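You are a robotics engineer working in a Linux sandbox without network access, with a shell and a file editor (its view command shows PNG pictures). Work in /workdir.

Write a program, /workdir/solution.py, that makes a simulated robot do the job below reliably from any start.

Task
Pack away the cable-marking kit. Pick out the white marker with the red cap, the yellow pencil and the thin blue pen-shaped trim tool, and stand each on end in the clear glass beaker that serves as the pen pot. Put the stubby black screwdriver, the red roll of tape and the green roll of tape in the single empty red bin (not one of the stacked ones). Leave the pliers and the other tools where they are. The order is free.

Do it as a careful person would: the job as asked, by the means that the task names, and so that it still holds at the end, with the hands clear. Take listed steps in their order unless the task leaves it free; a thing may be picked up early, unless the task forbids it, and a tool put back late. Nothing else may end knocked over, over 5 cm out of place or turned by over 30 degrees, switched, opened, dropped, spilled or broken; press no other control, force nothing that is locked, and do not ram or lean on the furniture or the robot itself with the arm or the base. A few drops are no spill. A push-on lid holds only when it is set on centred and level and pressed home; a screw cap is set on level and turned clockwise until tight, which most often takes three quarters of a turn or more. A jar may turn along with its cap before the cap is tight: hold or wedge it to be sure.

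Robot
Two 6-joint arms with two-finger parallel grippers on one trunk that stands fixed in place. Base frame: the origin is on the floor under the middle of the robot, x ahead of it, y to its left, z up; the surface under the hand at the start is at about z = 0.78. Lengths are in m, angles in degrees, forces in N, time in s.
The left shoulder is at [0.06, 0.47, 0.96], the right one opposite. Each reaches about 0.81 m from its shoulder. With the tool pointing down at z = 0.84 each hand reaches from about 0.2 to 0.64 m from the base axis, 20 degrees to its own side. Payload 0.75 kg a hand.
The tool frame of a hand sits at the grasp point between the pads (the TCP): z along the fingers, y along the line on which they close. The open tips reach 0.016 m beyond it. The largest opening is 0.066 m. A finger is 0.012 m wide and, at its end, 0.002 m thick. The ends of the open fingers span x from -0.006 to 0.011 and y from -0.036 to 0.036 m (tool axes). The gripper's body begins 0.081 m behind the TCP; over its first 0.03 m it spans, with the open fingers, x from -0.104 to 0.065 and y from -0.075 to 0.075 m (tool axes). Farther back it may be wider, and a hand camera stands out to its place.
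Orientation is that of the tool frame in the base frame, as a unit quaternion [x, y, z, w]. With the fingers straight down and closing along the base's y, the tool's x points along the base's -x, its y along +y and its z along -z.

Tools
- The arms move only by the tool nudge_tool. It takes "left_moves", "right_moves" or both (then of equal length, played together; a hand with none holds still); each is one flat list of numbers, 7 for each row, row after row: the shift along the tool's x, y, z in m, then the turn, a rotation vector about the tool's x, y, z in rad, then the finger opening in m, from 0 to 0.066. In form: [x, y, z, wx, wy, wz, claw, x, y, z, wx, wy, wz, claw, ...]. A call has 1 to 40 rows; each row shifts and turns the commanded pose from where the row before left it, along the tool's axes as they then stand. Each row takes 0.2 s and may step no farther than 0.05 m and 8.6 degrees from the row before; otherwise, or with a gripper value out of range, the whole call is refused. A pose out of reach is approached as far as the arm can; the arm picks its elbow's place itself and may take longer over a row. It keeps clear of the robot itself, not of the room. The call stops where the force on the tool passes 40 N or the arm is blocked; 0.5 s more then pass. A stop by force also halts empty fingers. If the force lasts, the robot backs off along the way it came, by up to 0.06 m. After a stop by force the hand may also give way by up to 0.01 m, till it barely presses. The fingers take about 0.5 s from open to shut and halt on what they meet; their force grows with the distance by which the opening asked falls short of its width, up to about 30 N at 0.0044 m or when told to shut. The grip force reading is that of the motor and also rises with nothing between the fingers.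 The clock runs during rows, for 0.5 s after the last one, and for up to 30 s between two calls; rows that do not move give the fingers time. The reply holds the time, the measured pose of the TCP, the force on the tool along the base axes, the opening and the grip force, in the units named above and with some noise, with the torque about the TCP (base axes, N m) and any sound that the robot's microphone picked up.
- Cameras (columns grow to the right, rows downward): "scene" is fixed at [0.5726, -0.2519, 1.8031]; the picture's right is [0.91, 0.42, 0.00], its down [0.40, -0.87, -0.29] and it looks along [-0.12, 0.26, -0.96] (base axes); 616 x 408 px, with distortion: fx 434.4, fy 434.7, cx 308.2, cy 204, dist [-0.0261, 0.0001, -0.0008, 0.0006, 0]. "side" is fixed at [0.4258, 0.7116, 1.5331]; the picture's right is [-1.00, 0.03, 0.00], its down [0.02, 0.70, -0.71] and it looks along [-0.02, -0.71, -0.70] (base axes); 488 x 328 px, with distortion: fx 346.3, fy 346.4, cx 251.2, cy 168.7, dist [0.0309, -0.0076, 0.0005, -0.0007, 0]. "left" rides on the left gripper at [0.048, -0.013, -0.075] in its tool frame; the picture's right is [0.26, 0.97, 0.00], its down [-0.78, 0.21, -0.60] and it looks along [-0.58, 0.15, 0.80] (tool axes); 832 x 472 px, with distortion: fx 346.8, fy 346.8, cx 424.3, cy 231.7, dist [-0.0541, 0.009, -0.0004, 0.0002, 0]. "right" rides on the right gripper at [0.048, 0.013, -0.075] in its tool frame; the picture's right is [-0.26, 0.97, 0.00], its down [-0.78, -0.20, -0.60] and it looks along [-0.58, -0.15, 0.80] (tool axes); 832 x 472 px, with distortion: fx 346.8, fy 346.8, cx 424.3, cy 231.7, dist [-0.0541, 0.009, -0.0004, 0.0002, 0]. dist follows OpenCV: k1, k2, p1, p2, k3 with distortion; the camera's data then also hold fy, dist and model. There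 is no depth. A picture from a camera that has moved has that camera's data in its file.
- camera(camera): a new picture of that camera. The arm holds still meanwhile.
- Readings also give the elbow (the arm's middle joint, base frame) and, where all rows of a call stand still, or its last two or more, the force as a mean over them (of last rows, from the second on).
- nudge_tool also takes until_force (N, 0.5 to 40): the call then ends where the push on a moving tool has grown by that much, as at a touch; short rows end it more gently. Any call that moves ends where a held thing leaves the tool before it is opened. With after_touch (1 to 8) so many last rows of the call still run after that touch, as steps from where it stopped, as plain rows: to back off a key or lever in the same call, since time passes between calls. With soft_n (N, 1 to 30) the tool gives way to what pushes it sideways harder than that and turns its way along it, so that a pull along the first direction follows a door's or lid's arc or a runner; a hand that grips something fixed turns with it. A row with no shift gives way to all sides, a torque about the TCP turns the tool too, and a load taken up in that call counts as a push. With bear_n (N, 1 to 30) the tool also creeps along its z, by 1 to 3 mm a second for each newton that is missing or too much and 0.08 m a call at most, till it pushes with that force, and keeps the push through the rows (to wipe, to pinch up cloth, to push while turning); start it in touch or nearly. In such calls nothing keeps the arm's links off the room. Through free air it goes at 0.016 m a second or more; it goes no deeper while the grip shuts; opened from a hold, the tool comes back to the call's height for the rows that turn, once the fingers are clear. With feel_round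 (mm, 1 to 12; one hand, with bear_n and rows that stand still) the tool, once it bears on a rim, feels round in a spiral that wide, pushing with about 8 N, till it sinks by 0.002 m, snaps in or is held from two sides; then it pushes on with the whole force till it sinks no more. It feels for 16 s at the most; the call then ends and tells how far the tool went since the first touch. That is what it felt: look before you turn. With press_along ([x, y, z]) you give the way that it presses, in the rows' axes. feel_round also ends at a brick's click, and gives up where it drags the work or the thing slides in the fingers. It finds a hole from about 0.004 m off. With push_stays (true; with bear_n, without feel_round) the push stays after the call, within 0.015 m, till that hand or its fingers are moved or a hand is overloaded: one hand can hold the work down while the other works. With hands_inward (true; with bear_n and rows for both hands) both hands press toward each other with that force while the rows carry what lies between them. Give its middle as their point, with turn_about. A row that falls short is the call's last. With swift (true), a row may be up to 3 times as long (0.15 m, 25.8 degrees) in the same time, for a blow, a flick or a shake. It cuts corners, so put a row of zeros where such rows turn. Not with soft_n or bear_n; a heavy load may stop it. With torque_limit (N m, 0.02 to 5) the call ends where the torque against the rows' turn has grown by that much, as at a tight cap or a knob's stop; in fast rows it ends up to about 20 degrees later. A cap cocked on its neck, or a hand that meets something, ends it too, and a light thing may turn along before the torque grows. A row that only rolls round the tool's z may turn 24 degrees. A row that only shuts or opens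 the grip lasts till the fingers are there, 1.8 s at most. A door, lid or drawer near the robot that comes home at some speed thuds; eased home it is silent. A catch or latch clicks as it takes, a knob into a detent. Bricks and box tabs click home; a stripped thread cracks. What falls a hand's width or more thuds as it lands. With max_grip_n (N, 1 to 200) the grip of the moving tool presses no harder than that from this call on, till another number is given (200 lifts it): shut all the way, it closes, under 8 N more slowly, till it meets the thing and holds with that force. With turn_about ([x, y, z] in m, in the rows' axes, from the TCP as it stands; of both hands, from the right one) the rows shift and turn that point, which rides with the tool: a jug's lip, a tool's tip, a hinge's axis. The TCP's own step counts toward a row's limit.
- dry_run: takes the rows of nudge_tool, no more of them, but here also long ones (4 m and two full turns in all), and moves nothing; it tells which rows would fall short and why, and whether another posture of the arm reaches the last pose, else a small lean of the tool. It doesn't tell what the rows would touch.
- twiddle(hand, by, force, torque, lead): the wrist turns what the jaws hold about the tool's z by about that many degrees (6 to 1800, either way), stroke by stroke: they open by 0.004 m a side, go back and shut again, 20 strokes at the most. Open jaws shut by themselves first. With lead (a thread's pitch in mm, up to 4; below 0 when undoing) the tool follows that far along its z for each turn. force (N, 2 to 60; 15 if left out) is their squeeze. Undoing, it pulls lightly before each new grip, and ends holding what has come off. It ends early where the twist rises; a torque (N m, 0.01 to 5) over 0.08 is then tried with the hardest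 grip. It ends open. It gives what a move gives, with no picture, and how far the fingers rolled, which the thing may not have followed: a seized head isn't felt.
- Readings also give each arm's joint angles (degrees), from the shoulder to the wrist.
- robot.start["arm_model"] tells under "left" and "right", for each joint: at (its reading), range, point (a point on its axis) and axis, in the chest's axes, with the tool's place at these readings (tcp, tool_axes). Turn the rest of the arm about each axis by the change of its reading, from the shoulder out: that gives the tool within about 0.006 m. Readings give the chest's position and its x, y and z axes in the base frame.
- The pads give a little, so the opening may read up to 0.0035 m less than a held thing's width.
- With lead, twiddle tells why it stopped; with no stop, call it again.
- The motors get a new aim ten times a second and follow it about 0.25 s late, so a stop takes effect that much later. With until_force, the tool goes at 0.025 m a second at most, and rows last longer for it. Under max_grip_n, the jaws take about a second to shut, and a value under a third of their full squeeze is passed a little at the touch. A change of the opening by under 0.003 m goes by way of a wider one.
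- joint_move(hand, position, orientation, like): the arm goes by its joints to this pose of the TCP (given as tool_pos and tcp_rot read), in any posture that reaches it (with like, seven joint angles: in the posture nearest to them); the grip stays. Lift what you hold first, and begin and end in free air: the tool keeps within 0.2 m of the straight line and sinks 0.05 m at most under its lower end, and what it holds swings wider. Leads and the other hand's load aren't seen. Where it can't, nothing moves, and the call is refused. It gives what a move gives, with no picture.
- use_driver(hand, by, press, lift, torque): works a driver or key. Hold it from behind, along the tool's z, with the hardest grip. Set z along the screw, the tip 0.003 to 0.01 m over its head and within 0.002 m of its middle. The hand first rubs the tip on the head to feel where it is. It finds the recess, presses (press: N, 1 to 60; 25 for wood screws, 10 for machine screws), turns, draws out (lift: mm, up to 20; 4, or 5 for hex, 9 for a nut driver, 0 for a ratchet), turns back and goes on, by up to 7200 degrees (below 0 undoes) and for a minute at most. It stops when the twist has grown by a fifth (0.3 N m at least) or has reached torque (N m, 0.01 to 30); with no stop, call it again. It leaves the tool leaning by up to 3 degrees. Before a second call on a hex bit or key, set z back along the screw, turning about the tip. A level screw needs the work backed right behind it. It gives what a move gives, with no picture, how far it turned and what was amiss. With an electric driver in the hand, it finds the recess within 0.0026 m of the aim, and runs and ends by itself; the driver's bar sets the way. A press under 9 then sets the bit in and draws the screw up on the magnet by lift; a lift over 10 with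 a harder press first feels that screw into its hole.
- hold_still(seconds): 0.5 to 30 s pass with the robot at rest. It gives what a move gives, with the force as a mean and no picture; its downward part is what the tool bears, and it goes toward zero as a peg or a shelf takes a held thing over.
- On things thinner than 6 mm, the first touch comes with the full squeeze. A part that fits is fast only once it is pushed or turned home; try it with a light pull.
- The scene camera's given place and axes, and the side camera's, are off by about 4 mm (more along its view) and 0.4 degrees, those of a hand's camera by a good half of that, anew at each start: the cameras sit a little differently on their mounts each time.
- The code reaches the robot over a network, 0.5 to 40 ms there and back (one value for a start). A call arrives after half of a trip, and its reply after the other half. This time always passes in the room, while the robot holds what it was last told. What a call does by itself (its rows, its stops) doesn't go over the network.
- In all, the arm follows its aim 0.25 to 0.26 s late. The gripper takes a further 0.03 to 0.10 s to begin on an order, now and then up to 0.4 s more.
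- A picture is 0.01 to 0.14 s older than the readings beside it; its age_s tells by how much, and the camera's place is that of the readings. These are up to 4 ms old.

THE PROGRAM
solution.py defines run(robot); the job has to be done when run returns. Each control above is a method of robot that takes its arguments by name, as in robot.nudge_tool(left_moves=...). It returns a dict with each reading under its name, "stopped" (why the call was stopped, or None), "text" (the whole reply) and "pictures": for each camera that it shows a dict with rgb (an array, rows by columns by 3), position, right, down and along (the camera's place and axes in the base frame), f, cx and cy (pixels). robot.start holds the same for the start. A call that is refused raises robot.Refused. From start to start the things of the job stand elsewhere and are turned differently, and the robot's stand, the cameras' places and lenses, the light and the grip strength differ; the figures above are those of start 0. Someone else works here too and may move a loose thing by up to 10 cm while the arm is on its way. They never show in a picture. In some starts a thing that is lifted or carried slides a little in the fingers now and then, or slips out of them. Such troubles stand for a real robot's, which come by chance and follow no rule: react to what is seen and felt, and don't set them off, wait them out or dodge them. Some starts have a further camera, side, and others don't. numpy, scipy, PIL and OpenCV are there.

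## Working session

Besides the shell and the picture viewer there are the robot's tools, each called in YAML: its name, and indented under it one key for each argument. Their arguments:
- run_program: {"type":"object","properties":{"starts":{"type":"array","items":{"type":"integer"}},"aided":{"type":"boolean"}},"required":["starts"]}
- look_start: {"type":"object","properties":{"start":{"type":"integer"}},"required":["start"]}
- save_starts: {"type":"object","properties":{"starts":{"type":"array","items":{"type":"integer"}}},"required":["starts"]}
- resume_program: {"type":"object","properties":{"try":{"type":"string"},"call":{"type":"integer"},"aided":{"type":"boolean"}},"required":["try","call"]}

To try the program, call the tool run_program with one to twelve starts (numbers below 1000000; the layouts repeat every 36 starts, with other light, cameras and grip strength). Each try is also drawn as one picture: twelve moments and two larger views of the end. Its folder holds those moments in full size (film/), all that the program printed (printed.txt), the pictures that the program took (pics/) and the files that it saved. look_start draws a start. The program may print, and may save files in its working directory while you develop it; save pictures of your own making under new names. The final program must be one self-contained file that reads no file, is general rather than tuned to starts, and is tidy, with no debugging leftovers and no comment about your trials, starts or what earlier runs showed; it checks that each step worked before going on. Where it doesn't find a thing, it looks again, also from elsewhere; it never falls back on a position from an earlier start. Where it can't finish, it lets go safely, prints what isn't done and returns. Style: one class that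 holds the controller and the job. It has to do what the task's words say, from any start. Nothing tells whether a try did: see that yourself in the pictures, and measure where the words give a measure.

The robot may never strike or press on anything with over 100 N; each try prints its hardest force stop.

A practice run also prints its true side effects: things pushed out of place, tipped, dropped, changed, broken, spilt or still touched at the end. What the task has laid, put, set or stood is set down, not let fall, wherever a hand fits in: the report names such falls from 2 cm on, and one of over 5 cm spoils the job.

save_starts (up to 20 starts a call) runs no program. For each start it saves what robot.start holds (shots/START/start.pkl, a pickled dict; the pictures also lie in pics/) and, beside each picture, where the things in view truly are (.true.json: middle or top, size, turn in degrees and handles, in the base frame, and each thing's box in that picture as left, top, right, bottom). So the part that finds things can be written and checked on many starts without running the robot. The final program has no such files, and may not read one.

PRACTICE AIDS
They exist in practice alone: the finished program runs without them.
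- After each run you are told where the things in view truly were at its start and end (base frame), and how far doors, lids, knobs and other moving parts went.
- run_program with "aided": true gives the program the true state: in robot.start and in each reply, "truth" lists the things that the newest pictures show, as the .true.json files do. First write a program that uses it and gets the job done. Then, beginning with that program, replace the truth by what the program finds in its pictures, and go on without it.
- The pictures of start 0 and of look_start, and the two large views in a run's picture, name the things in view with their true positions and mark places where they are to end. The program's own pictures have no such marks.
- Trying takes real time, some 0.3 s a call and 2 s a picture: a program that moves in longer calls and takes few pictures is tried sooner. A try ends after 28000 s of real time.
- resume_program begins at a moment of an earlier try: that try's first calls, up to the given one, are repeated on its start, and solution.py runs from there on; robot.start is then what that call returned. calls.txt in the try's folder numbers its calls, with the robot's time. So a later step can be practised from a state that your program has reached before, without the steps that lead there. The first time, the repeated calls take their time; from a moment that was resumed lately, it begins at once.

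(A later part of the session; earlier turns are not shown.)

View /workdir/view/a.png

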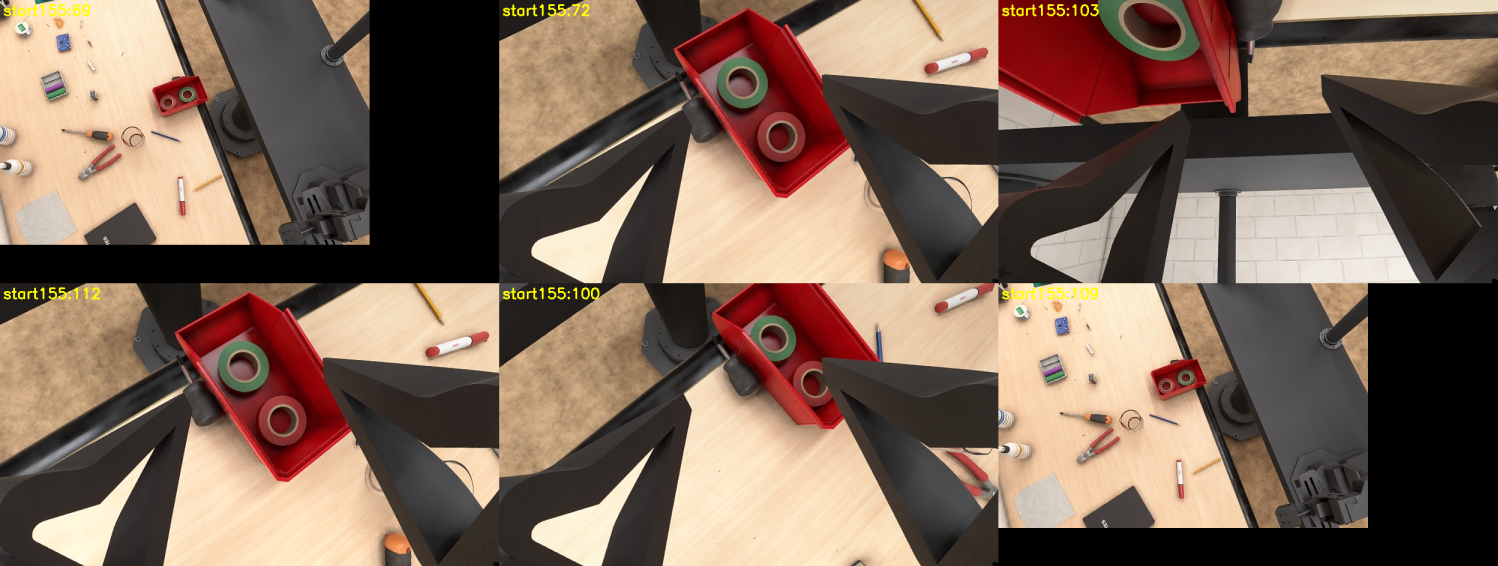

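```bash
cd /workdir; ls; wc -l src/*.py; cat src/e_job.py
```

```text
dev
pics
runs
shots
solution.py
src
start0
view
  149 src/a_geom.py
  186 src/b_things.py
  361 src/c_vision.py
  160 src/d_plan.py
  818 src/e_job.py
 1674 total

# ---------------------------------------------------------------- the job

HOMES = {"green tape": "bin", "red tape": "bin", "screwdriver": "bin",
         "trim tool": "beaker", "pencil": "beaker", "marker": "beaker"}
MIDDLE = np.array([0.5, 0.0, TABLE])
FAINT, FOUND, SURE, PLAIN = 0.42, 0.58, 0.72, 0.8
NEAR, AROUND, ANYWHERE = 0.012, 0.13, 0.55
LOOKOUTS = ([35, 2, 99, 0, 79, 0], [37, 6, 97, 0, 58, -77], [34, 12, 91, -16, 50, -119],
            [25, 10, 90, 15, 70, 60], [20, 5, 95, 0, 75, -30])
JOINT_STEPS = np.array([0.065, 0.055, 0.07, 0.12, 0.1, 0.13])
ERROR_SPREAD = np.array([0.04, 0.007, 0.007, 0.06, 0.06, 0.06, 0.01, 0.01, 0.005, 0.0025, 0.002, 0.003] + [0.004] * 3)


class KitPacker:
    """Moves the arms, keeps track of the things and does the job."""

    def __init__(self, robot):
        self.robot, self.reading = robot, robot.start
        self.things = {name: Record(name=name, shape=shape, place="unknown", axes=np.eye(3), origin=MIDDLE,
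                                    level=TABLE, relays=0, misses=0, searches=0, failed=[])
                       for name, shape in SHAPES.items()}
        self.wood_tones = dict.fromkeys(SIDES + ("scene",), np.array([0.15, 0.2, 5.3]))
        self.reference = self.edge = self.bare = self.clutter = self.plan = None
        self.arms = {side: Record(command=self.read_joints(side), direction=np.zeros(6), opening=OPEN, load=None,
                                  hold=None, errors=np.zeros(15), sightings=[], touches=[], camera=None)
                     for side in SIDES}

    # ------------------------------------------------------------ where the arms are

    def read_joints(self, side):
        return rad(np.delete(self.reading[side + "_joint angles"], 2))

    def joints(self, side):
        return self.read_joints(side) + self.arms[side].errors[:6]

    def tool(self, side, q=None):
        tcp, axes = links(side, self.joints(side) if q is None else q)[2:]
        return tcp + self.arms[side].errors[6:9], axes

    def solve(self, side, tcp, axes, near=None):
        return joints_for(side, tcp - self.arms[side].errors[6:9], axes, near)

    def hand(self, side, q=None):
        tcp, axes = self.tool(side, q)
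        return placed(hand_spheres(side, self.arms[side].opening), axes, tcp)

    def load(self, side, q=None):
        arm, (tcp, axes) = self.arms[side], self.tool(side, q)
        if arm.load is None:
            return np.zeros((0, 4))
        return placed(arm.load.shape.spheres, axes @ arm.hold.axes, tcp + axes @ arm.hold.origin)

    def limbs(self, side):
        elbow, wrist = links(side, self.joints(side))[:2]
        line = np.vstack([np.linspace(SHOULDER[side], elbow, 10), np.linspace(elbow, wrist, 10)])
        return np.c_[line, np.full(len(line), 0.045)]

    def true_camera(self, side, sighting, errors):
        """Place and axes of a hand camera, from what the motors say and the arm's errors."""
        read_tcp, read_axes = links(side, sighting.q)[2:]
        tcp, axes = links(side, sighting.q + errors[:6])[2:]
        position = tcp + errors[6:9] + axes @ ((sighting.position - read_tcp) @ read_axes + errors[9:12])
        return position, sighting.axes @ read_axes @ (axes @ turn(errors[12:])).T

    def calibrate(self, side):
        """Fits the arm's joint offsets and its camera's mount to the matched pictures and the touches of the table."""
        arm = self.arms[side]
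        sightings = arm.sightings[:3] + arm.sightings[3:][-9:]
        weights = []
        for sighting in sightings:
            slack = np.repeat([0.0005, 0.002] if sighting is sightings[-1] else [0.0012, 0.004], 3)
            spread = np.linalg.inv(sighting.match.information) + np.diag(slack ** 2)
            weights.append(np.linalg.cholesky(np.linalg.inv(spread)).T)

        def misfit(errors):
            rows = [errors / ERROR_SPREAD]
            for sighting, weight in zip(sightings, weights):
                position, axes = self.true_camera(side, sighting, errors)
                spin = axes.T @ sighting.match.axes
                shift = position + spin @ (sighting.pivot - sighting.match.position) - sighting.pivot
                rows.append(weight @ np.r_[shift, turn_of(spin)])
            for touch in arm.touches:
                tcp, axes = links(side, touch.q + errors[:6])[2:]
                rows.append([((tcp + errors[6:9] + axes @ touch.tip)[2] - TABLE) / 0.0012])
            return np.concatenate(rows)

        arm.errors = least_squares(misfit, arm.errors, x_scale=ERROR_SPREAD, loss="soft_l1", f_scale=2.0,
                                   max_nfev=12).x

    # ------------------------------------------------------------ moving

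    def rows_for(self, side, path):
        """Rows that lead the soft joints along a path, commanding ahead of their lag."""
        arm, last, rows = self.arms[side], self.read_joints(side), []
        tcp, axes = links(side, arm.command)[2:]
        arm.command = joints_for(side, tcp, axes, last)
        for q in path:
            q = q - arm.errors[:6]
            arm.direction = np.clip(arm.direction + (q - last) / rad(0.06), -1, 1)
            command, last = q - joint_lag(side, q, arm.direction), q
            end, end_axes = links(side, command)[2:]
            parts = int(max(np.linalg.norm(end - tcp) / 0.046, angle_between(axes, end_axes) / 0.14)) + 1
            for step in np.linspace(arm.command, command, parts + 1)[1:]:
                end, end_axes = links(side, step)[2:]
                rows.append([*((end - tcp) @ axes), *turn_of(axes.T @ end_axes), arm.opening])
                tcp, axes = end, end_axes
            arm.command = command
        return rows

    def play(self, rows):
        """Sends rows to one or both arms."""
        count = max(map(len, rows.values()))
        for side in rows:
            rows[side] += [[0] * 6 + [self.arms[side].opening]] * (count - len(rows[side]))
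        for first in range(0, count, 40):
            moves = {side + "_moves": np.ravel(rows[side][first:first + 40]).tolist() for side in rows}
            try:
                self.reading = self.robot.nudge_tool(**moves)
            except self.robot.Refused as refusal:
                raise Trouble(str(refusal)) from refusal
            if self.reading["stopped"] or "out of reach" in self.reading["text"]:
                raise Trouble(self.reading["stopped"] or "the arm fell short")

    def follow(self, paths):
        """Leads arms along joint paths and checks that they arrive."""
        self.play({side: self.rows_for(side, path) for side, path in paths.items()})
        for side, path in paths.items():
            goal, goal_axes = self.tool(side, path[-1])
            if np.linalg.norm(self.tool(side)[0] - goal) > 0.006:
                self.reading = self.robot.hold_still(seconds=0.6)
            tcp, axes = self.tool(side)
            if np.linalg.norm(tcp - goal) > 0.022 or angle_between(axes, goal_axes) > rad(5):
                raise Trouble(f"the {side} hand was held up")

    def sweep(self, waypoints):
        """Joint path through waypoints that slows down at each."""
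        return [start + share * (end - start) for start, end in zip(waypoints, waypoints[1:])
                for share in eased(np.linalg.norm((end - start) / JOINT_STEPS, 4))]

    def glide(self, side, tcp, axes, step=0.02):
        """Moves the tool in a straight line; gives how far from the end it came to rest."""
        q, (start, start_axes), path = self.joints(side), self.tool(side), []
        spin = turn_of(axes @ start_axes.T)
        for share in eased(max(np.linalg.norm(tcp - start) / step, np.linalg.norm(spin) / 0.08)):
            q = self.solve(side, start + share * (tcp - start), turn(share * spin) @ start_axes, q)
            if q is None or q[2] < rad(28):
                raise Trouble("the straight way is out of reach")
            path.append(q)
        self.follow({side: path})
        return np.linalg.norm(self.tool(side)[0] - tcp)

    def route(self, side, goal):
        """Joint path to a posture, lifted at the shoulder as far as it takes to clear everything."""
        start, obstacles = self.joints(side), self.obstacles()
        choices = []
        for lifts in sorted(product((0, 6, 13, 22), repeat=2), key=sum):
            vias = [q - rad([0, lift, 0, 0, 0, 0]) for q, lift in zip((start, goal), lifts) if lift]
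            path = self.sweep([start, *vias, goal])
            gaps = []
            for q in [start, *path]:
                spheres = np.vstack([self.hand(side, q), self.load(side, q)])
                gaps.append(min(clearance(obstacles, spheres), (spheres[:, 2] - spheres[:, 3]).min() - TABLE))
            if min(gaps) >= min(gaps[0], gaps[-1], 0.028) - 0.001:
                return path
            choices.append((min(gaps), path))
        return max(choices, key=lambda choice: choice[0])[1]

    def travel(self, side, tcp, axes):
        goal = self.solve(side, tcp, axes)
        if goal is None:
            raise Trouble("the place is out of reach")
        self.follow({side: self.route(side, goal)})

    def relax(self, side):
        """Takes the push out of the command, so that the hand only rests on what it may touch."""
        self.arms[side].direction = np.zeros(6)
        self.follow({side: [self.joints(side)]})

    def grip(self, side, opening):
        self.arms[side].opening = opening
        self.play({side: [[0] * 6 + [opening]] * 2})
        return self.reading[side + "_gripper_width"]

    def parking(self, side):
        return joints_for(side, np.array([0.22, -0.45 * MIRROR[side], 1.05]), pointing(0.0))

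    def park(self, sides=SIDES):
        """Takes the hands out of the scene camera's way."""
        goals = {side: self.parking(side) + self.arms[side].errors[:6] for side in sides}
        paths = {side: self.route(side, goal) for side, goal in goals.items()
                 if abs(goal - self.joints(side)).max() > rad(6)}
        if paths:
            self.follow(paths)

    def anchor(self, side, q):
        """Goes to motor angles by an absolute move, after which the commanded pose is known exactly."""
        tcp, axes = links(side, q)[2:]
        for _ in range(3):
            with suppress(self.robot.Refused):
                self.reading = self.robot.joint_move(hand=side, position=tcp.tolist(),
                                                     orientation=Rotation.from_matrix(axes).as_quat().tolist(),
                                                     like=np.insert(np.degrees(q), 2, 0).tolist())
                if not self.reading["stopped"]:
                    self.arms[side].command = q
                    return
        self.arms[side].command = self.read_joints(side)

    # ------------------------------------------------------------ looking

    def look(self, camera):
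        """Takes a picture; that of a hand is matched to the table and refines the arm's calibration."""
        picture = self.robot.camera(camera=camera)["pictures"][camera]
        position, axes = np.array(picture["position"]), np.array([picture["right"], picture["down"], picture["along"]])
        if camera in SIDES:
            arm = self.arms[camera]
            sighting = Record(q=self.read_joints(camera), position=position, axes=axes, pivot=self.tool(camera)[0])
            read_tcp, read_axes = links(camera, sighting.q)[2:]
            arm.camera = (position - read_tcp) @ read_axes
            position, axes = self.true_camera(camera, sighting, arm.errors)
        view = make_view(picture, position, axes, self.wood_tones[camera])
        self.wood_tones[camera] = view.wood_tone
        if camera in SIDES:
            for search in (False, True)[not arm.sightings:1 + (len(arm.sightings) < 3)]:
                sighting.match = match_grain(view, self.reference, sighting.pivot, search)
                if sighting.match:
                    arm.sightings.append(sighting)
                    self.calibrate(camera)
                    view.position, view.axes = self.true_camera(camera, sighting, arm.errors)
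                    break
        for side in SIDES:
            slack = [0, 0, 0, 0.005 if side == camera else 0.015 if self.arms[side].sightings else 0.04]
            hide(view, self.hand(side) + slack)
            if side != camera:
                hide(view, self.limbs(side) + slack)
        if self.edge is not None:
            hide(view, edging(self.edge))
        return view

    def beside_vessels(self, views, thing):
        """The views with the bin and the pens in the beaker hidden in them, but for one thing."""
        box, hidden = self.things["bin"], []
        pens = [self.body(pen) for pen in self.inside("beaker") if thing.name not in (pen.name, "beaker")]
        for view in views:
            cover = np.zeros(view.shown.shape, bool)
            if box.place == "table" and thing.name != "bin":
                corners = self.body(box)[::5]
                red = cv2.dilate(np.uint8(silhouette(view, corners, 6) & (view.maps["red"] > 0.3)), disc(3))
                cover = (red | cv2.erode(np.uint8(silhouette(view, corners, 0)), disc(5))) > 0
            hidden.append(without(changed(view, shown=view.shown * ~cover), pens))
        return hidden

    def fit_lying(self, thing, views, radius, keep_yaw=False):
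        """The best fit of a thing that lies open, within a radius of where it was or anywhere on the table."""
        shape, pot = thing.shape, self.things["beaker"]
        level = thing.level if radius == NEAR else TABLE
        features = [part for part in shape.features if not (keep_yaw and part.hint)]
        fit = find_lying(self.beside_vessels(views, thing), shape, features, level + shape.rest,
                         MIDDLE if radius == ANYWHERE else thing.origin, radius,
                         bearing(thing.axes[:, 0]) if keep_yaw else None)
        if radius > NEAR:
            fit.score *= 0.7 + 0.3 * fit.shown ** 2
        if shape.kind == "pen" and pot.place == "table":
            gap = np.linalg.norm(placed(shape.points, fit.axes, fit.origin) - pot.origin, axis=1).min()
            fit.score *= 0.5 if gap < 0.024 else 1.0
        return changed(fit, place="table")

    def fit_at_home(self, thing, views):
        """The best fit of a thing at its vessel; a pen across the beaker's rim counts as lying open."""
        shape, home = thing.shape, self.things[HOMES[thing.name]]
        if home.name == "bin":
            return changed(find_binned(views, shape, home), place="bin")
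        views = self.beside_vessels(views, thing)
        across = find_lying(views, shape, off_table(shape), TABLE + BEAKER_RIM + shape.rest, home.origin, 0.03)
        return best(changed(find_standing(views, shape, home.origin), place="beaker"),
                    changed(across, place="table", score=0.85 * across.score))
< truncated lines 292-542 >
...hing, grasp.hold, goal, obstacles)
                    least = min(least or np.inf, release.cost, 2 * POOR)
                    if cost + release.cost < best.cost:
                        best = Record(cost=cost + release.cost, thing=thing, side=side, grasp=grasp, release=release)
        if best.cost < np.inf:
            release = self.plan_release(best.side, thing, best.grasp.hold, goal, obstacles, best.release)
            best.cost, best.release = best.cost - best.release.cost + release.cost, release
        return best

    def plan_thing(self, thing):
        """Brings a thing straight home, unless that goes better by way of another place on the table."""
        home, detour = HOMES[thing.name], DETOUR * (1 + 2 * thing.relays)
        direct = self.plan_move(thing, home)
        if direct.cost < detour + 1.5 or thing.relays > 3:
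            return direct
        relay = self.plan_move(thing, "table")
        if relay.cost + detour < direct.cost:
            release, hold = relay.release, relay.grasp.hold
            waiting = changed(thing, axes=rot(2, bearing(release.axes @ hold.axes[:, 0])),
                              origin=np.r_[release.params[:2], TABLE + thing.shape.rest])
            onward = self.plan_move(waiting, home)
            if relay.cost + onward.cost + detour < direct.cost:
                relay.cost = max(relay.cost, onward.cost)
                return relay
        return direct

    def next_plan(self):
        """The first move in the usual order that goes well, else the best; the screwdriver waits for the tapes."""
        plans = []
        for name in sorted(HOMES, key=lambda name: self.things[name].misses // 3):
            thing = self.things[name]
            if name == "screwdriver" and any(plan.thing.shape.kind == "tape" for plan in plans):
                continue
            if thing.place == self.things[HOMES[name]].place == "table" and thing.misses < 8:
                plan = self.plan_thing(thing)
                if plan.cost < POOR:
                    return plan
                plans += [plan] * int(plan.cost < HOPELESS)
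        return min(plans, key=lambda plan: plan.cost, default=None)

    # ------------------------------------------------------------ steps

    def sight(self, side, thing, grasp, close):
        """Looks at a thing from the approaching hand and fits the grasp to what it sees."""
        keep_yaw, option = close or thing.shape.kind != "pen", grasp.option
        fit = self.fit_lying(thing, [self.look(side)], NEAR, keep_yaw)
        if thing.shape.kind == "pen" and fit.axes[:, 0] @ thing.axes[:, 0] < 0:
            other_end = thing.shape.grips[option.grip == thing.shape.grips[0]]
            option = changed(option, yaw=option.yaw + np.pi, grip=other_end)
        if self.note(thing, fit, FOUND):
            fitted = grasp_pose(thing, option)
            if (np.linalg.norm(fitted.tcp - grasp.tcp) < (0.008 if close else 0.022)
                    and angle_between(fitted.axes, grasp.axes) < rad(25)):
                return fitted
        raise Trouble(f"the {thing.name} is not where it was")

    def check_grip(self, side, thing, hold):
        if not -0.0045 < self.reading[side + "_gripper_width"] - hold.width < 0.009:
            raise Trouble(f"the {thing.name} is not between the fingers")

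    def feel_table(self, side, grasp):
        """Lowers the fingertips in small steps until they rest on the table; gives that touch, if there is one."""
        before = np.inf
        for depth in (0.0, 0.0025, 0.005, 0.0075, 0.01):
            if depth:
                self.glide(side, grasp.tcp - depth * UP, grasp.axes)
            height = self.tool(side)[0][2] - grasp.tcp[2]
            if height + depth > (0.0025 if before - height < 0.001 else 0.0045):
                self.relax(side)
                return Record(q=self.read_joints(side), tip=grasp.tip)
            before = height
        return None

    def way_up(self, side, grasp):
        """Shifts that lift a grasped thing; near the table's front edge they draw it inward while it is low."""
        load, obstacles, rise = self.load(side), self.obstacles(), grasp.entry + 0.055 * UP
        spheres = np.vstack([self.hand(side), load])
        lack = 0.08 - max(0.0, (load[:, 0] - np.interp(load[:, 1], GRID[0, :, 1], self.edge)).min())
        wanted = min(0.012, clearance(obstacles, spheres, [0 * UP, rise]))
        for length, swing in product((lack, 0.6 * lack), rad([0, -35, 35])):
            way = [0.015 * UP, length * heading(swing) + 0.035 * UP, length * heading(swing) + rise]
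            passed = np.vstack([np.linspace(way[0], way[1], 8), np.linspace(way[1], way[2], 4)])
            if (length > 0.015 and clearance(obstacles, spheres, passed) >= wanted
                    and self.strain(side, grasp.tcp + way, grasp.axes) < POOR):
                return way
        return [rise]

    def pick(self, plan):
        """Comes down on a thing in two stages, looking at each, then grasps and lifts it."""
        side, thing, grasp = plan.side, plan.thing, plan.grasp
        arm = self.arms[side]
        arm.opening = OPEN
        self.travel(side, grasp.tcp + grasp.entry + 0.055 * UP, grasp.axes)
        grasp = self.sight(side, thing, grasp, close=False)
        arm.opening = grasp.opening
        self.glide(side, grasp.tcp + grasp.entry, grasp.axes)
        grasp = self.sight(side, thing, grasp, close=True)
        if self.glide(side, grasp.tcp, grasp.axes, 0.008) > 0.009:
            raise Trouble(f"the fingers met something at the {thing.name}")
        flat = thing.level + grasp.option.grip.tip_height < TABLE + 0.001
        touch = self.feel_table(side, grasp) if flat else None
        self.grip(side, 0.0)
        self.check_grip(side, thing, grasp.hold)
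        if touch:
            arm.touches.append(touch)
            self.calibrate(side)
        tcp, axes = self.tool(side)
        grasp.hold.origin += (grasp.tcp - tcp) @ axes * [1, 0, 1]
        arm.load, arm.hold, thing.place = thing, grasp.hold, "hand"
        for shift in self.way_up(side, grasp):
            self.glide(side, grasp.tcp + shift, grasp.axes, 0.015)
            self.check_grip(side, thing, arm.hold)

    def check_hold(self, side, views, least):
        """Sees how the thing now sits between the fingers."""
        arm = self.arms[side]
        fit = find_held(views, arm.load.shape, *self.tool(side), arm.hold)
        if fit.score > least:
            arm.hold.axes, arm.hold.origin = fit.axes, fit.origin
        return fit.score > least

    def check_vessel(self, vessel, views, slack):
        before = vessel.origin
        if not self.relocate(vessel, views) or np.linalg.norm(vessel.origin - before) > slack:
            raise Trouble(f"the {vessel.name} is not where it was")

    def inspect(self, side, goal):
        """Looks at the vessel under a held thing; a pen is also seen from the other hand."""
        vessel, other = self.things[goal], SIDES[side == "left"]
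        if goal == "beaker":
            closing = self.tool(side)[1][:, 1]
            views = self.aim(other, vessel.origin + 0.11 * UP, 0.3, rad(42), closing) + [self.look("scene")]
            if not self.check_hold(side, views, SURE):
                views += self.aim(other, vessel.origin + 0.13 * UP, 0.24, rad(25), closing)
                if not self.check_hold(side, views, FOUND):
                    raise Trouble(f"the {self.arms[side].load.name} cannot be seen in the hand")
        else:
            views = [self.look(side), self.look("scene")]
        self.check_vessel(vessel, views, 0.025)

    def check_entry(self, side):
        """Sees that the pen's foot has gone in through the rim."""
        arm, pot, (tcp, axes) = self.arms[side], self.things["beaker"], self.tool(side)
        views = [self.look(SIDES[side == "left"]), self.look("scene")]
        self.check_vessel(pot, views, 0.01)
        fit, expected = find_held(views, arm.load.shape, tcp, axes, arm.hold), self.load(side)[:, :3]
        seen = placed(arm.load.shape.spheres[:, :3], axes @ fit.axes, tcp + axes @ fit.origin)
        foot = expected[:, 2].argmin()
        if (fit.score < FAINT or np.linalg.norm(seen[foot] - expected[foot]) > 0.012
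                or np.hypot(*(seen[foot] - pot.origin)[:2]) > 0.028):
            raise Trouble(f"the {arm.load.name} has not gone in as planned")

    def set_down(self, side, release, checked):
        """Lowers the held thing from over its place, lets go of it and rises again."""
        arm = self.arms[side]
        thing = arm.load
        self.travel(side, release.tcp + 0.93 * release.rise, release.axes)
        if checked and release.goal == "beaker":
            self.glide(side, release.tcp + 0.5 * release.rise, release.axes, 0.012)
            self.check_entry(side)
        if self.glide(side, release.tcp + 0.22 * release.rise, release.axes, 0.015) > 0.008 and checked:
            raise Trouble(f"the {thing.name} met something on the way down")
        self.glide(side, release.tcp, release.axes, 0.008)
        self.check_grip(side, thing, arm.hold)
        tcp, axes = self.tool(side)
        thing.axes, thing.origin = axes @ arm.hold.axes, tcp + axes @ arm.hold.origin
        thing.place, thing.level, arm.load = release.goal, TABLE, None
        self.grip(side, release.opening)
        self.glide(side, release.tcp + release.rise[2] * UP, release.axes, 0.015)

    def lay_aside(self, side, earlier=None):
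        """Lays the held thing on the bare table."""
        arm = self.arms[side]
        release = self.plan_release(side, arm.load, arm.hold, "table", self.obstacles(), earlier)
        arm.load.relays += 1
        self.travel(side, release.tcp + release.rise, release.axes)
        self.set_down(side, release, checked=False)

    def put(self, side, planned):
        """Brings the held thing into its vessel, or onto the table if that will not go."""
        arm, goal = self.arms[side], planned.goal
        thing = arm.load
        if goal == "table" or thing.misses >= 7:
            return self.lay_aside(side, planned if goal == "table" else None)
        release = self.plan_release(side, thing, arm.hold, goal, self.obstacles(), planned)
        for _ in range(2):
            if release.cost > HOPELESS:
                break
            self.travel(side, release.tcp + release.rise, release.axes)
            self.inspect(side, goal)
            planned, release = release, self.plan_release(side, thing, arm.hold, goal, self.obstacles(), release)
            if np.linalg.norm(release.tcp - planned.tcp) < 0.04 and angle_between(release.axes, planned.axes) < 0.3:
                break
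        if release.cost > HOPELESS:
            return self.lay_aside(side)
        self.set_down(side, release, checked=thing.misses < 5)
        return self.confirm(side, thing)

    def confirm(self, side, thing):
        """Sees whether a thing that has been let go is in its vessel, and how the things lie there."""
        vessel = self.things[thing.place]
        if vessel.name == "bin":
            self.grip(side, OPEN)
            views = [self.look(side)]
            self.park([side])
        else:
            self.park([side])
            views = [self.look(SIDES[side == "left"])]
        views.append(self.look("scene"))
        self.relocate(vessel, views)
        if not self.note(thing, self.fit_lying(thing, views, AROUND), SURE):
            fit = self.fit_at_home(thing, views)
            if not self.note(thing, fit, FOUND) and fit.score < FAINT:
                thing.place = "unknown"
        for pen in self.inside("beaker") * (vessel.name == "beaker"):
            if pen is not thing:
                self.note(pen, self.fit_at_home(pen, views), FOUND)

    def way_out(self, side, height):
        """Shift that raises the tool by a height and draws it in as far as it takes to keep the elbow bent."""
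        tcp, axes = self.tool(side)
        for pull in np.arange(0.0, 0.06, 0.004):
            shift = height * UP - pull * heading(bearing(tcp - SHOULDER[side]))
            q = self.solve(side, tcp + shift, axes)
            if q is not None and q[2] > rad(44):
                break
        return shift

    def back_off(self):
        """After trouble: forgets what has been lost, lets go of a bad grip, rises and takes up the arms afresh."""
        for side, arm in self.arms.items():
            self.reading = self.robot.hold_still(seconds=0.5)
            width = self.reading[side + "_gripper_width"]
            if arm.load and width < arm.hold.width - 0.0045:
                arm.load.place, arm.load = "unknown", None
            if arm.load is None and arm.opening < OPEN:
                arm.opening = round(min(OPEN, width + 0.012), 3)
            tcp, axes = self.tool(side)
            dangle = np.linalg.norm(self.load(side)[:, :3] - tcp, axis=1).max(initial=0.0)
            height = min(self.hand(side)[:, 2].min(), tcp[2] - dangle) - TABLE
            step = self.way_out(side, np.clip(0.15 - height, 0.0, 0.12)) @ axes / 6
            with suppress(Trouble):
                if step.any():
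                    self.play({side: [[0] * 6 + [arm.opening]] * 2 + [[*step, 0, 0, 0, arm.opening]] * 6})
            q = self.read_joints(side)
            self.anchor(side, q - joint_lag(side, q, 0.0) - rad([0, 1.5, 0, 0, 0, 0]))

    def step(self, plan):
        """Does one move, or finishes that of a thing still held; gives False when nothing is left to try."""
        self.take_stock()
        if not any(arm.load for arm in self.arms.values()):
            plan = self.plan = self.next_plan()
            if plan is None:
                return False
            self.pick(plan)
        self.put(plan.side, plan.release)
        return True

    def stand_down(self):
        """Lays down whatever is still held and takes the hands clear."""
        for _ in range(3 * (self.clutter is not None)):
            try:
                for side in SIDES:
                    if self.arms[side].load:
                        self.lay_aside(side)
                self.park()
                return
            except Trouble:
                self.back_off()

    def work(self):
        for _ in range(30):
            try:
                if self.clutter is None:
                    self.survey()
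                if not self.step(self.plan):
                    break
            except Trouble as trouble:
                print("trying again:", trouble)
                if self.plan:
                    option = self.plan.grasp.option
                    self.plan.thing.misses += 1
                    self.plan.thing.failed.append((self.plan.side, option.grip, option.yaw))
                self.back_off()
        self.stand_down()
        for name, home in HOMES.items():
            if self.things[name].place != home:
                print(f"not done: the {name} is not in the {home}")


def run(robot):
    KitPacker(robot).work()
```

```bash
cd /workdir; cat src/d_plan.py
```

```text
# ---------------------------------------------------------------- planning

DETOUR, POOR, HOPELESS = 2.5, 10.0, 40.0


def placed(points, axes, origin):
    """Points or spheres of a body, carried to its pose."""
    return np.c_[points[:, :3] @ axes.T + origin, points[:, 3:]]


def excess(value, allowed, scale):
    return (max(0.0, value - allowed) / scale) ** 2


def clearance(obstacles, spheres, shifts=((0, 0, 0),)):
    """Least gap between obstacle points and spheres that are moved through some shifts."""
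    centres = spheres[:, :3] + np.array(shifts)[:, None]
    return min((obstacles.query(centres, distance_upper_bound=0.065)[0] - spheres[:, 3]).min(), 0.029)


def crowding(gap, wanted):
    return 4 * excess(wanted, gap, wanted) + excess(0.003, gap, 0.0009)


def cheapest(cost, seeds, steps, effort=2):
    """Descends from the best few seeds; cost(params, bound) may stop counting at the bound."""
    ranked = [(np.inf, None)] * effort
    for seed in np.array(seeds, float):
        ranked = sorted(ranked + [(cost(seed, ranked[-1][0]), seed)], key=lambda entry: entry[0])[:effort]
    strides = np.vstack([scale * np.diag(steps) for scale in (1, 1, 0.5, 0.5, 0.25)])
    skews = np.random.default_rng(0).normal(size=(30 * (effort - 2), len(steps)))
    strides = np.vstack([strides, skews * steps * np.linspace(0.6, 0.15, len(skews))[:, None]])
    results = []
    for value, params in ranked:
        for stride in strides:
            for trial in (params + stride, params - stride):
                trial_value = cost(trial, value)
                if trial_value < value:
                    value, params = trial_value, trial
                    break
        results.append((value, params))
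    return min(results, key=lambda entry: entry[0])


def grasp_pose(thing, option):
    """Tool pose, opening and own cost of one way to grasp a thing that lies level."""
    shape = thing.shape
    along, width, tip_height, cost = option.grip
    if shape.kind == "tape":
        level = pointing(option.yaw)
        point = thing.origin + along * level[:, 1]
    else:
        level = pointing(bearing(thing.axes[:, 0]) + option.yaw)
        point = thing.origin + along * thing.axes[:, 0]
    pitched = level @ rot(1, option.pitch)
    axes = turn(option.cant * level[:, 0]) @ pitched
    opening = round(min(OPEN, width + 0.02), 3)
    tips = np.array([(x, y * opening / 2, 0.016) for x, y in product((-0.005, 0.005), (-1, 1))])
    tip = tips[np.argmin(tips @ axes[2])]
    lowest = thing.origin[2] - shape.rest + tip_height
    tcp = point - 0.002 * axes[:, 0] + axes[:, 2] * (lowest - tip @ axes[2] - point[2]) / axes[2, 2]
    around = opening == OPEN
    entry = 0.008 * UP - 0.03 * heading(bearing(axes[:, 2])) if around else 0.022 * UP
    cost += (option.pitch / rad(24 if shape.kind == "pen" else 40)) ** 2
    cost += (option.cant / rad({"pen": 9, "tape": 14}.get(shape.kind, 18))) ** 2
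    hold = Record(axes=pitched.T @ thing.axes,
                  origin=axes.T @ (point - tcp) + pitched.T @ (thing.origin - point), width=width)
    return Record(option=option, tcp=tcp, axes=axes, opening=opening, tip=tip, entry=entry, around=around, hold=hold,
                  cost=cost)


def grasp_options(shape):
    """Where to pinch, the hand's yaw, and its pitch and cant from upright."""
    if shape.kind == "tape":
        walls = [Grip(sign * (TAPE_RADIUS + HOLE_RADIUS) / 2, 0.015, 0.003, 0.0) for sign in (1, -1)]
        around = Grip(0.0, 2 * TAPE_RADIUS, 0.003, 2.5)
        ways = [*product(walls, range(0, 360, 30), range(-24, 25, 8), (0, -8, 8, -16, 16)),
                *product([around], range(0, 360, 15), range(-55, -19, 5), (0,))]
    else:
        ways = product(shape.grips, (0, 180), range(-40, 41, 8), (0, -7, 7, -14, 14))
    return [Record(grip=grip, yaw=rad(yaw), pitch=rad(pitch), cant=rad(cant)) for grip, yaw, pitch, cant in ways]


def beaker_site(side, shape, hold, pot):
    """Ways to stand a held pen in the beaker: azimuth, lean, its foot's place, and its height over the floor.

    The way in slants so that the foot passes through the middle of the rim.
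    """
    down = hold.axes[:, 0] * np.sign(hold.axes[:, 0] @ hold.origin)
    foot = hold.origin + shape.half * down
    radius = shape.spheres[0, 3]

    def pose_of(params):
        azimuth, lean, along, across, gap = params
        axes = pointing(azimuth, np.arctan2(abs(down[0]), down[2]) - lean, 0.0 if down[0] > 0 else np.pi)
        aside = along * heading(azimuth) + across * heading(azimuth + np.pi / 2)
        spot = pot.origin + aside + (BEAKER_FLOOR + gap + radius * abs(np.sin(lean))) * UP
        cost = ((gap / 0.012) ** 2 + excess(0.003, gap, 0.001) + excess(rad(10), lean, rad(12))
                + excess(np.hypot(along, across), 0.026 - radius, 0.002))
        return Record(tcp=spot - axes @ foot, axes=axes, cost=cost, rise=0.115 * UP - 1.1 * aside)

    outward = bearing(pot.origin - SHOULDER[side])
    seeds = [(outward + rad(swing), rad(10), along, across, 0.012) for swing, (along, across)
             in product(range(-60, 61, 15), ((-0.008, 0.0), (-0.008, -0.014), (-0.008, 0.014), (0.008, 0.0)))]
    return Record(pose_of=pose_of, seeds=seeds, steps=(0.15, 0.1, 0.006, 0.005, 0.004))


def lying_pose(side, shape, hold, spot, yaw, tilt, roll, gap):
    """Tool pose that holds a thing a gap above a spot, and how far the thing then falls."""
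    outward = bearing(spot - SHOULDER[side])
    axes = rot(2, outward) @ rot(1, -tilt) @ rot(0, roll) @ rot(2, yaw - outward)
    height = gap - (shape.spheres[:, :3] @ axes[2] - shape.spheres[:, 3]).min()
    tool = axes @ hold.axes.T
    return spot + height * UP - tool @ hold.origin, tool, height - shape.rest


def bin_site(side, shape, hold, box, contents):
    """Ways to lay a held thing in the bin, on its floor or on a tape: place, yaw, tilt, roll and gap."""
    tapes = [thing.origin for thing in contents if thing.shape.kind == "tape"]
    overlap = 0.058 if shape.kind == "tape" else 0.045

    def pose_of(params):
        across, along, yaw, tilt, roll, gap = params
        spot = box.origin + box.axes @ [across, along, BIN_FLOOR]
        cost = excess(abs(across), 0.025, 0.003) + excess(abs(along + 0.01), 0.055, 0.003) + excess(0.002, gap, 0.001)
        under = [centre for centre in tapes if np.hypot(*(centre - spot)[:2]) < overlap]
        if under:
            spot[2] = max(centre[2] for centre in under) + TAPE_HEIGHT / 2
            off = min(np.hypot(*(centre - spot)[:2]) for centre in under if centre[2] > spot[2] - TAPE_HEIGHT)
            cost += (off / 0.012) ** 2 + ((spot[2] - TABLE - BIN_FLOOR) / TAPE_HEIGHT) ** 2
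        elif shape.kind == "tape":
            cost += 1.5 * ramp(along, -0.048, -0.02) * (1 - 0.5 * ramp(along, 0.0, 0.025)) * (not tapes)
        if shape.kind == "screwdriver":
            tip = [across, along, 0.0] + 0.072 * heading(yaw) @ box.axes
            cost += excess(abs(tip[0]), 0.036, 0.004) + excess(abs(tip[1]), 0.08, 0.005)
        tcp, axes, fall = lying_pose(side, shape, hold, spot, yaw, tilt, roll, gap)
        cost += min((fall / 0.009) ** 2, abs(fall) / 0.004) + excess(fall, 0.035, 0.003)
        return Record(tcp=tcp, axes=axes, cost=cost, rise=0.095 * UP)

    closing = bearing(box.axes[:, 1]) - bearing(hold.axes[1]) + (0 if shape.kind == "tape" else np.pi / 2)
    places = [(0.0, along) for along in (-0.05, -0.02, 0.005, 0.03)]
    places += [((centre - box.origin) @ box.axes)[:2] for centre in tapes]
    slants = ((0, 0, 0.005), (14, 0, 0.01), (26, 0, 0.016), (24, 14, 0.008), (24, -14, 0.008))
    seeds = [(*place, closing + flip, rad(tilt), rad(roll), gap)
             for place, flip, (tilt, roll, gap) in product(places, (0, np.pi), slants)]
    return Record(pose_of=pose_of, seeds=seeds, steps=(0.004, 0.007, 0.2, 0.1, 0.1, 0.005))


def table_site(side, shape, hold, spots, spot_cost):
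    """Ways to lay a held thing on the bare table, to be picked up again: place, yaw and tilt."""
    def pose_of(params):
        spot = np.array([*params[:2], TABLE])
        tcp, axes, fall = lying_pose(side, shape, hold, spot, *params[2:], 0.0, 0.001)
        cost = spot_cost(spot) + min((fall / 0.005) ** 2, 4 + abs(fall) / 0.004)
        return Record(tcp=tcp, axes=axes, cost=cost, rise=0.06 * UP)

    seeds = [(*spot[:2], rad(yaw), rad(tilt))
             for tilt, spot, yaw in product((0, 35, -35, 70, -70), spots, range(0, 360, 45))]
    return Record(pose_of=pose_of, seeds=seeds, steps=(0.01, 0.01, 0.3, 0.08))
```

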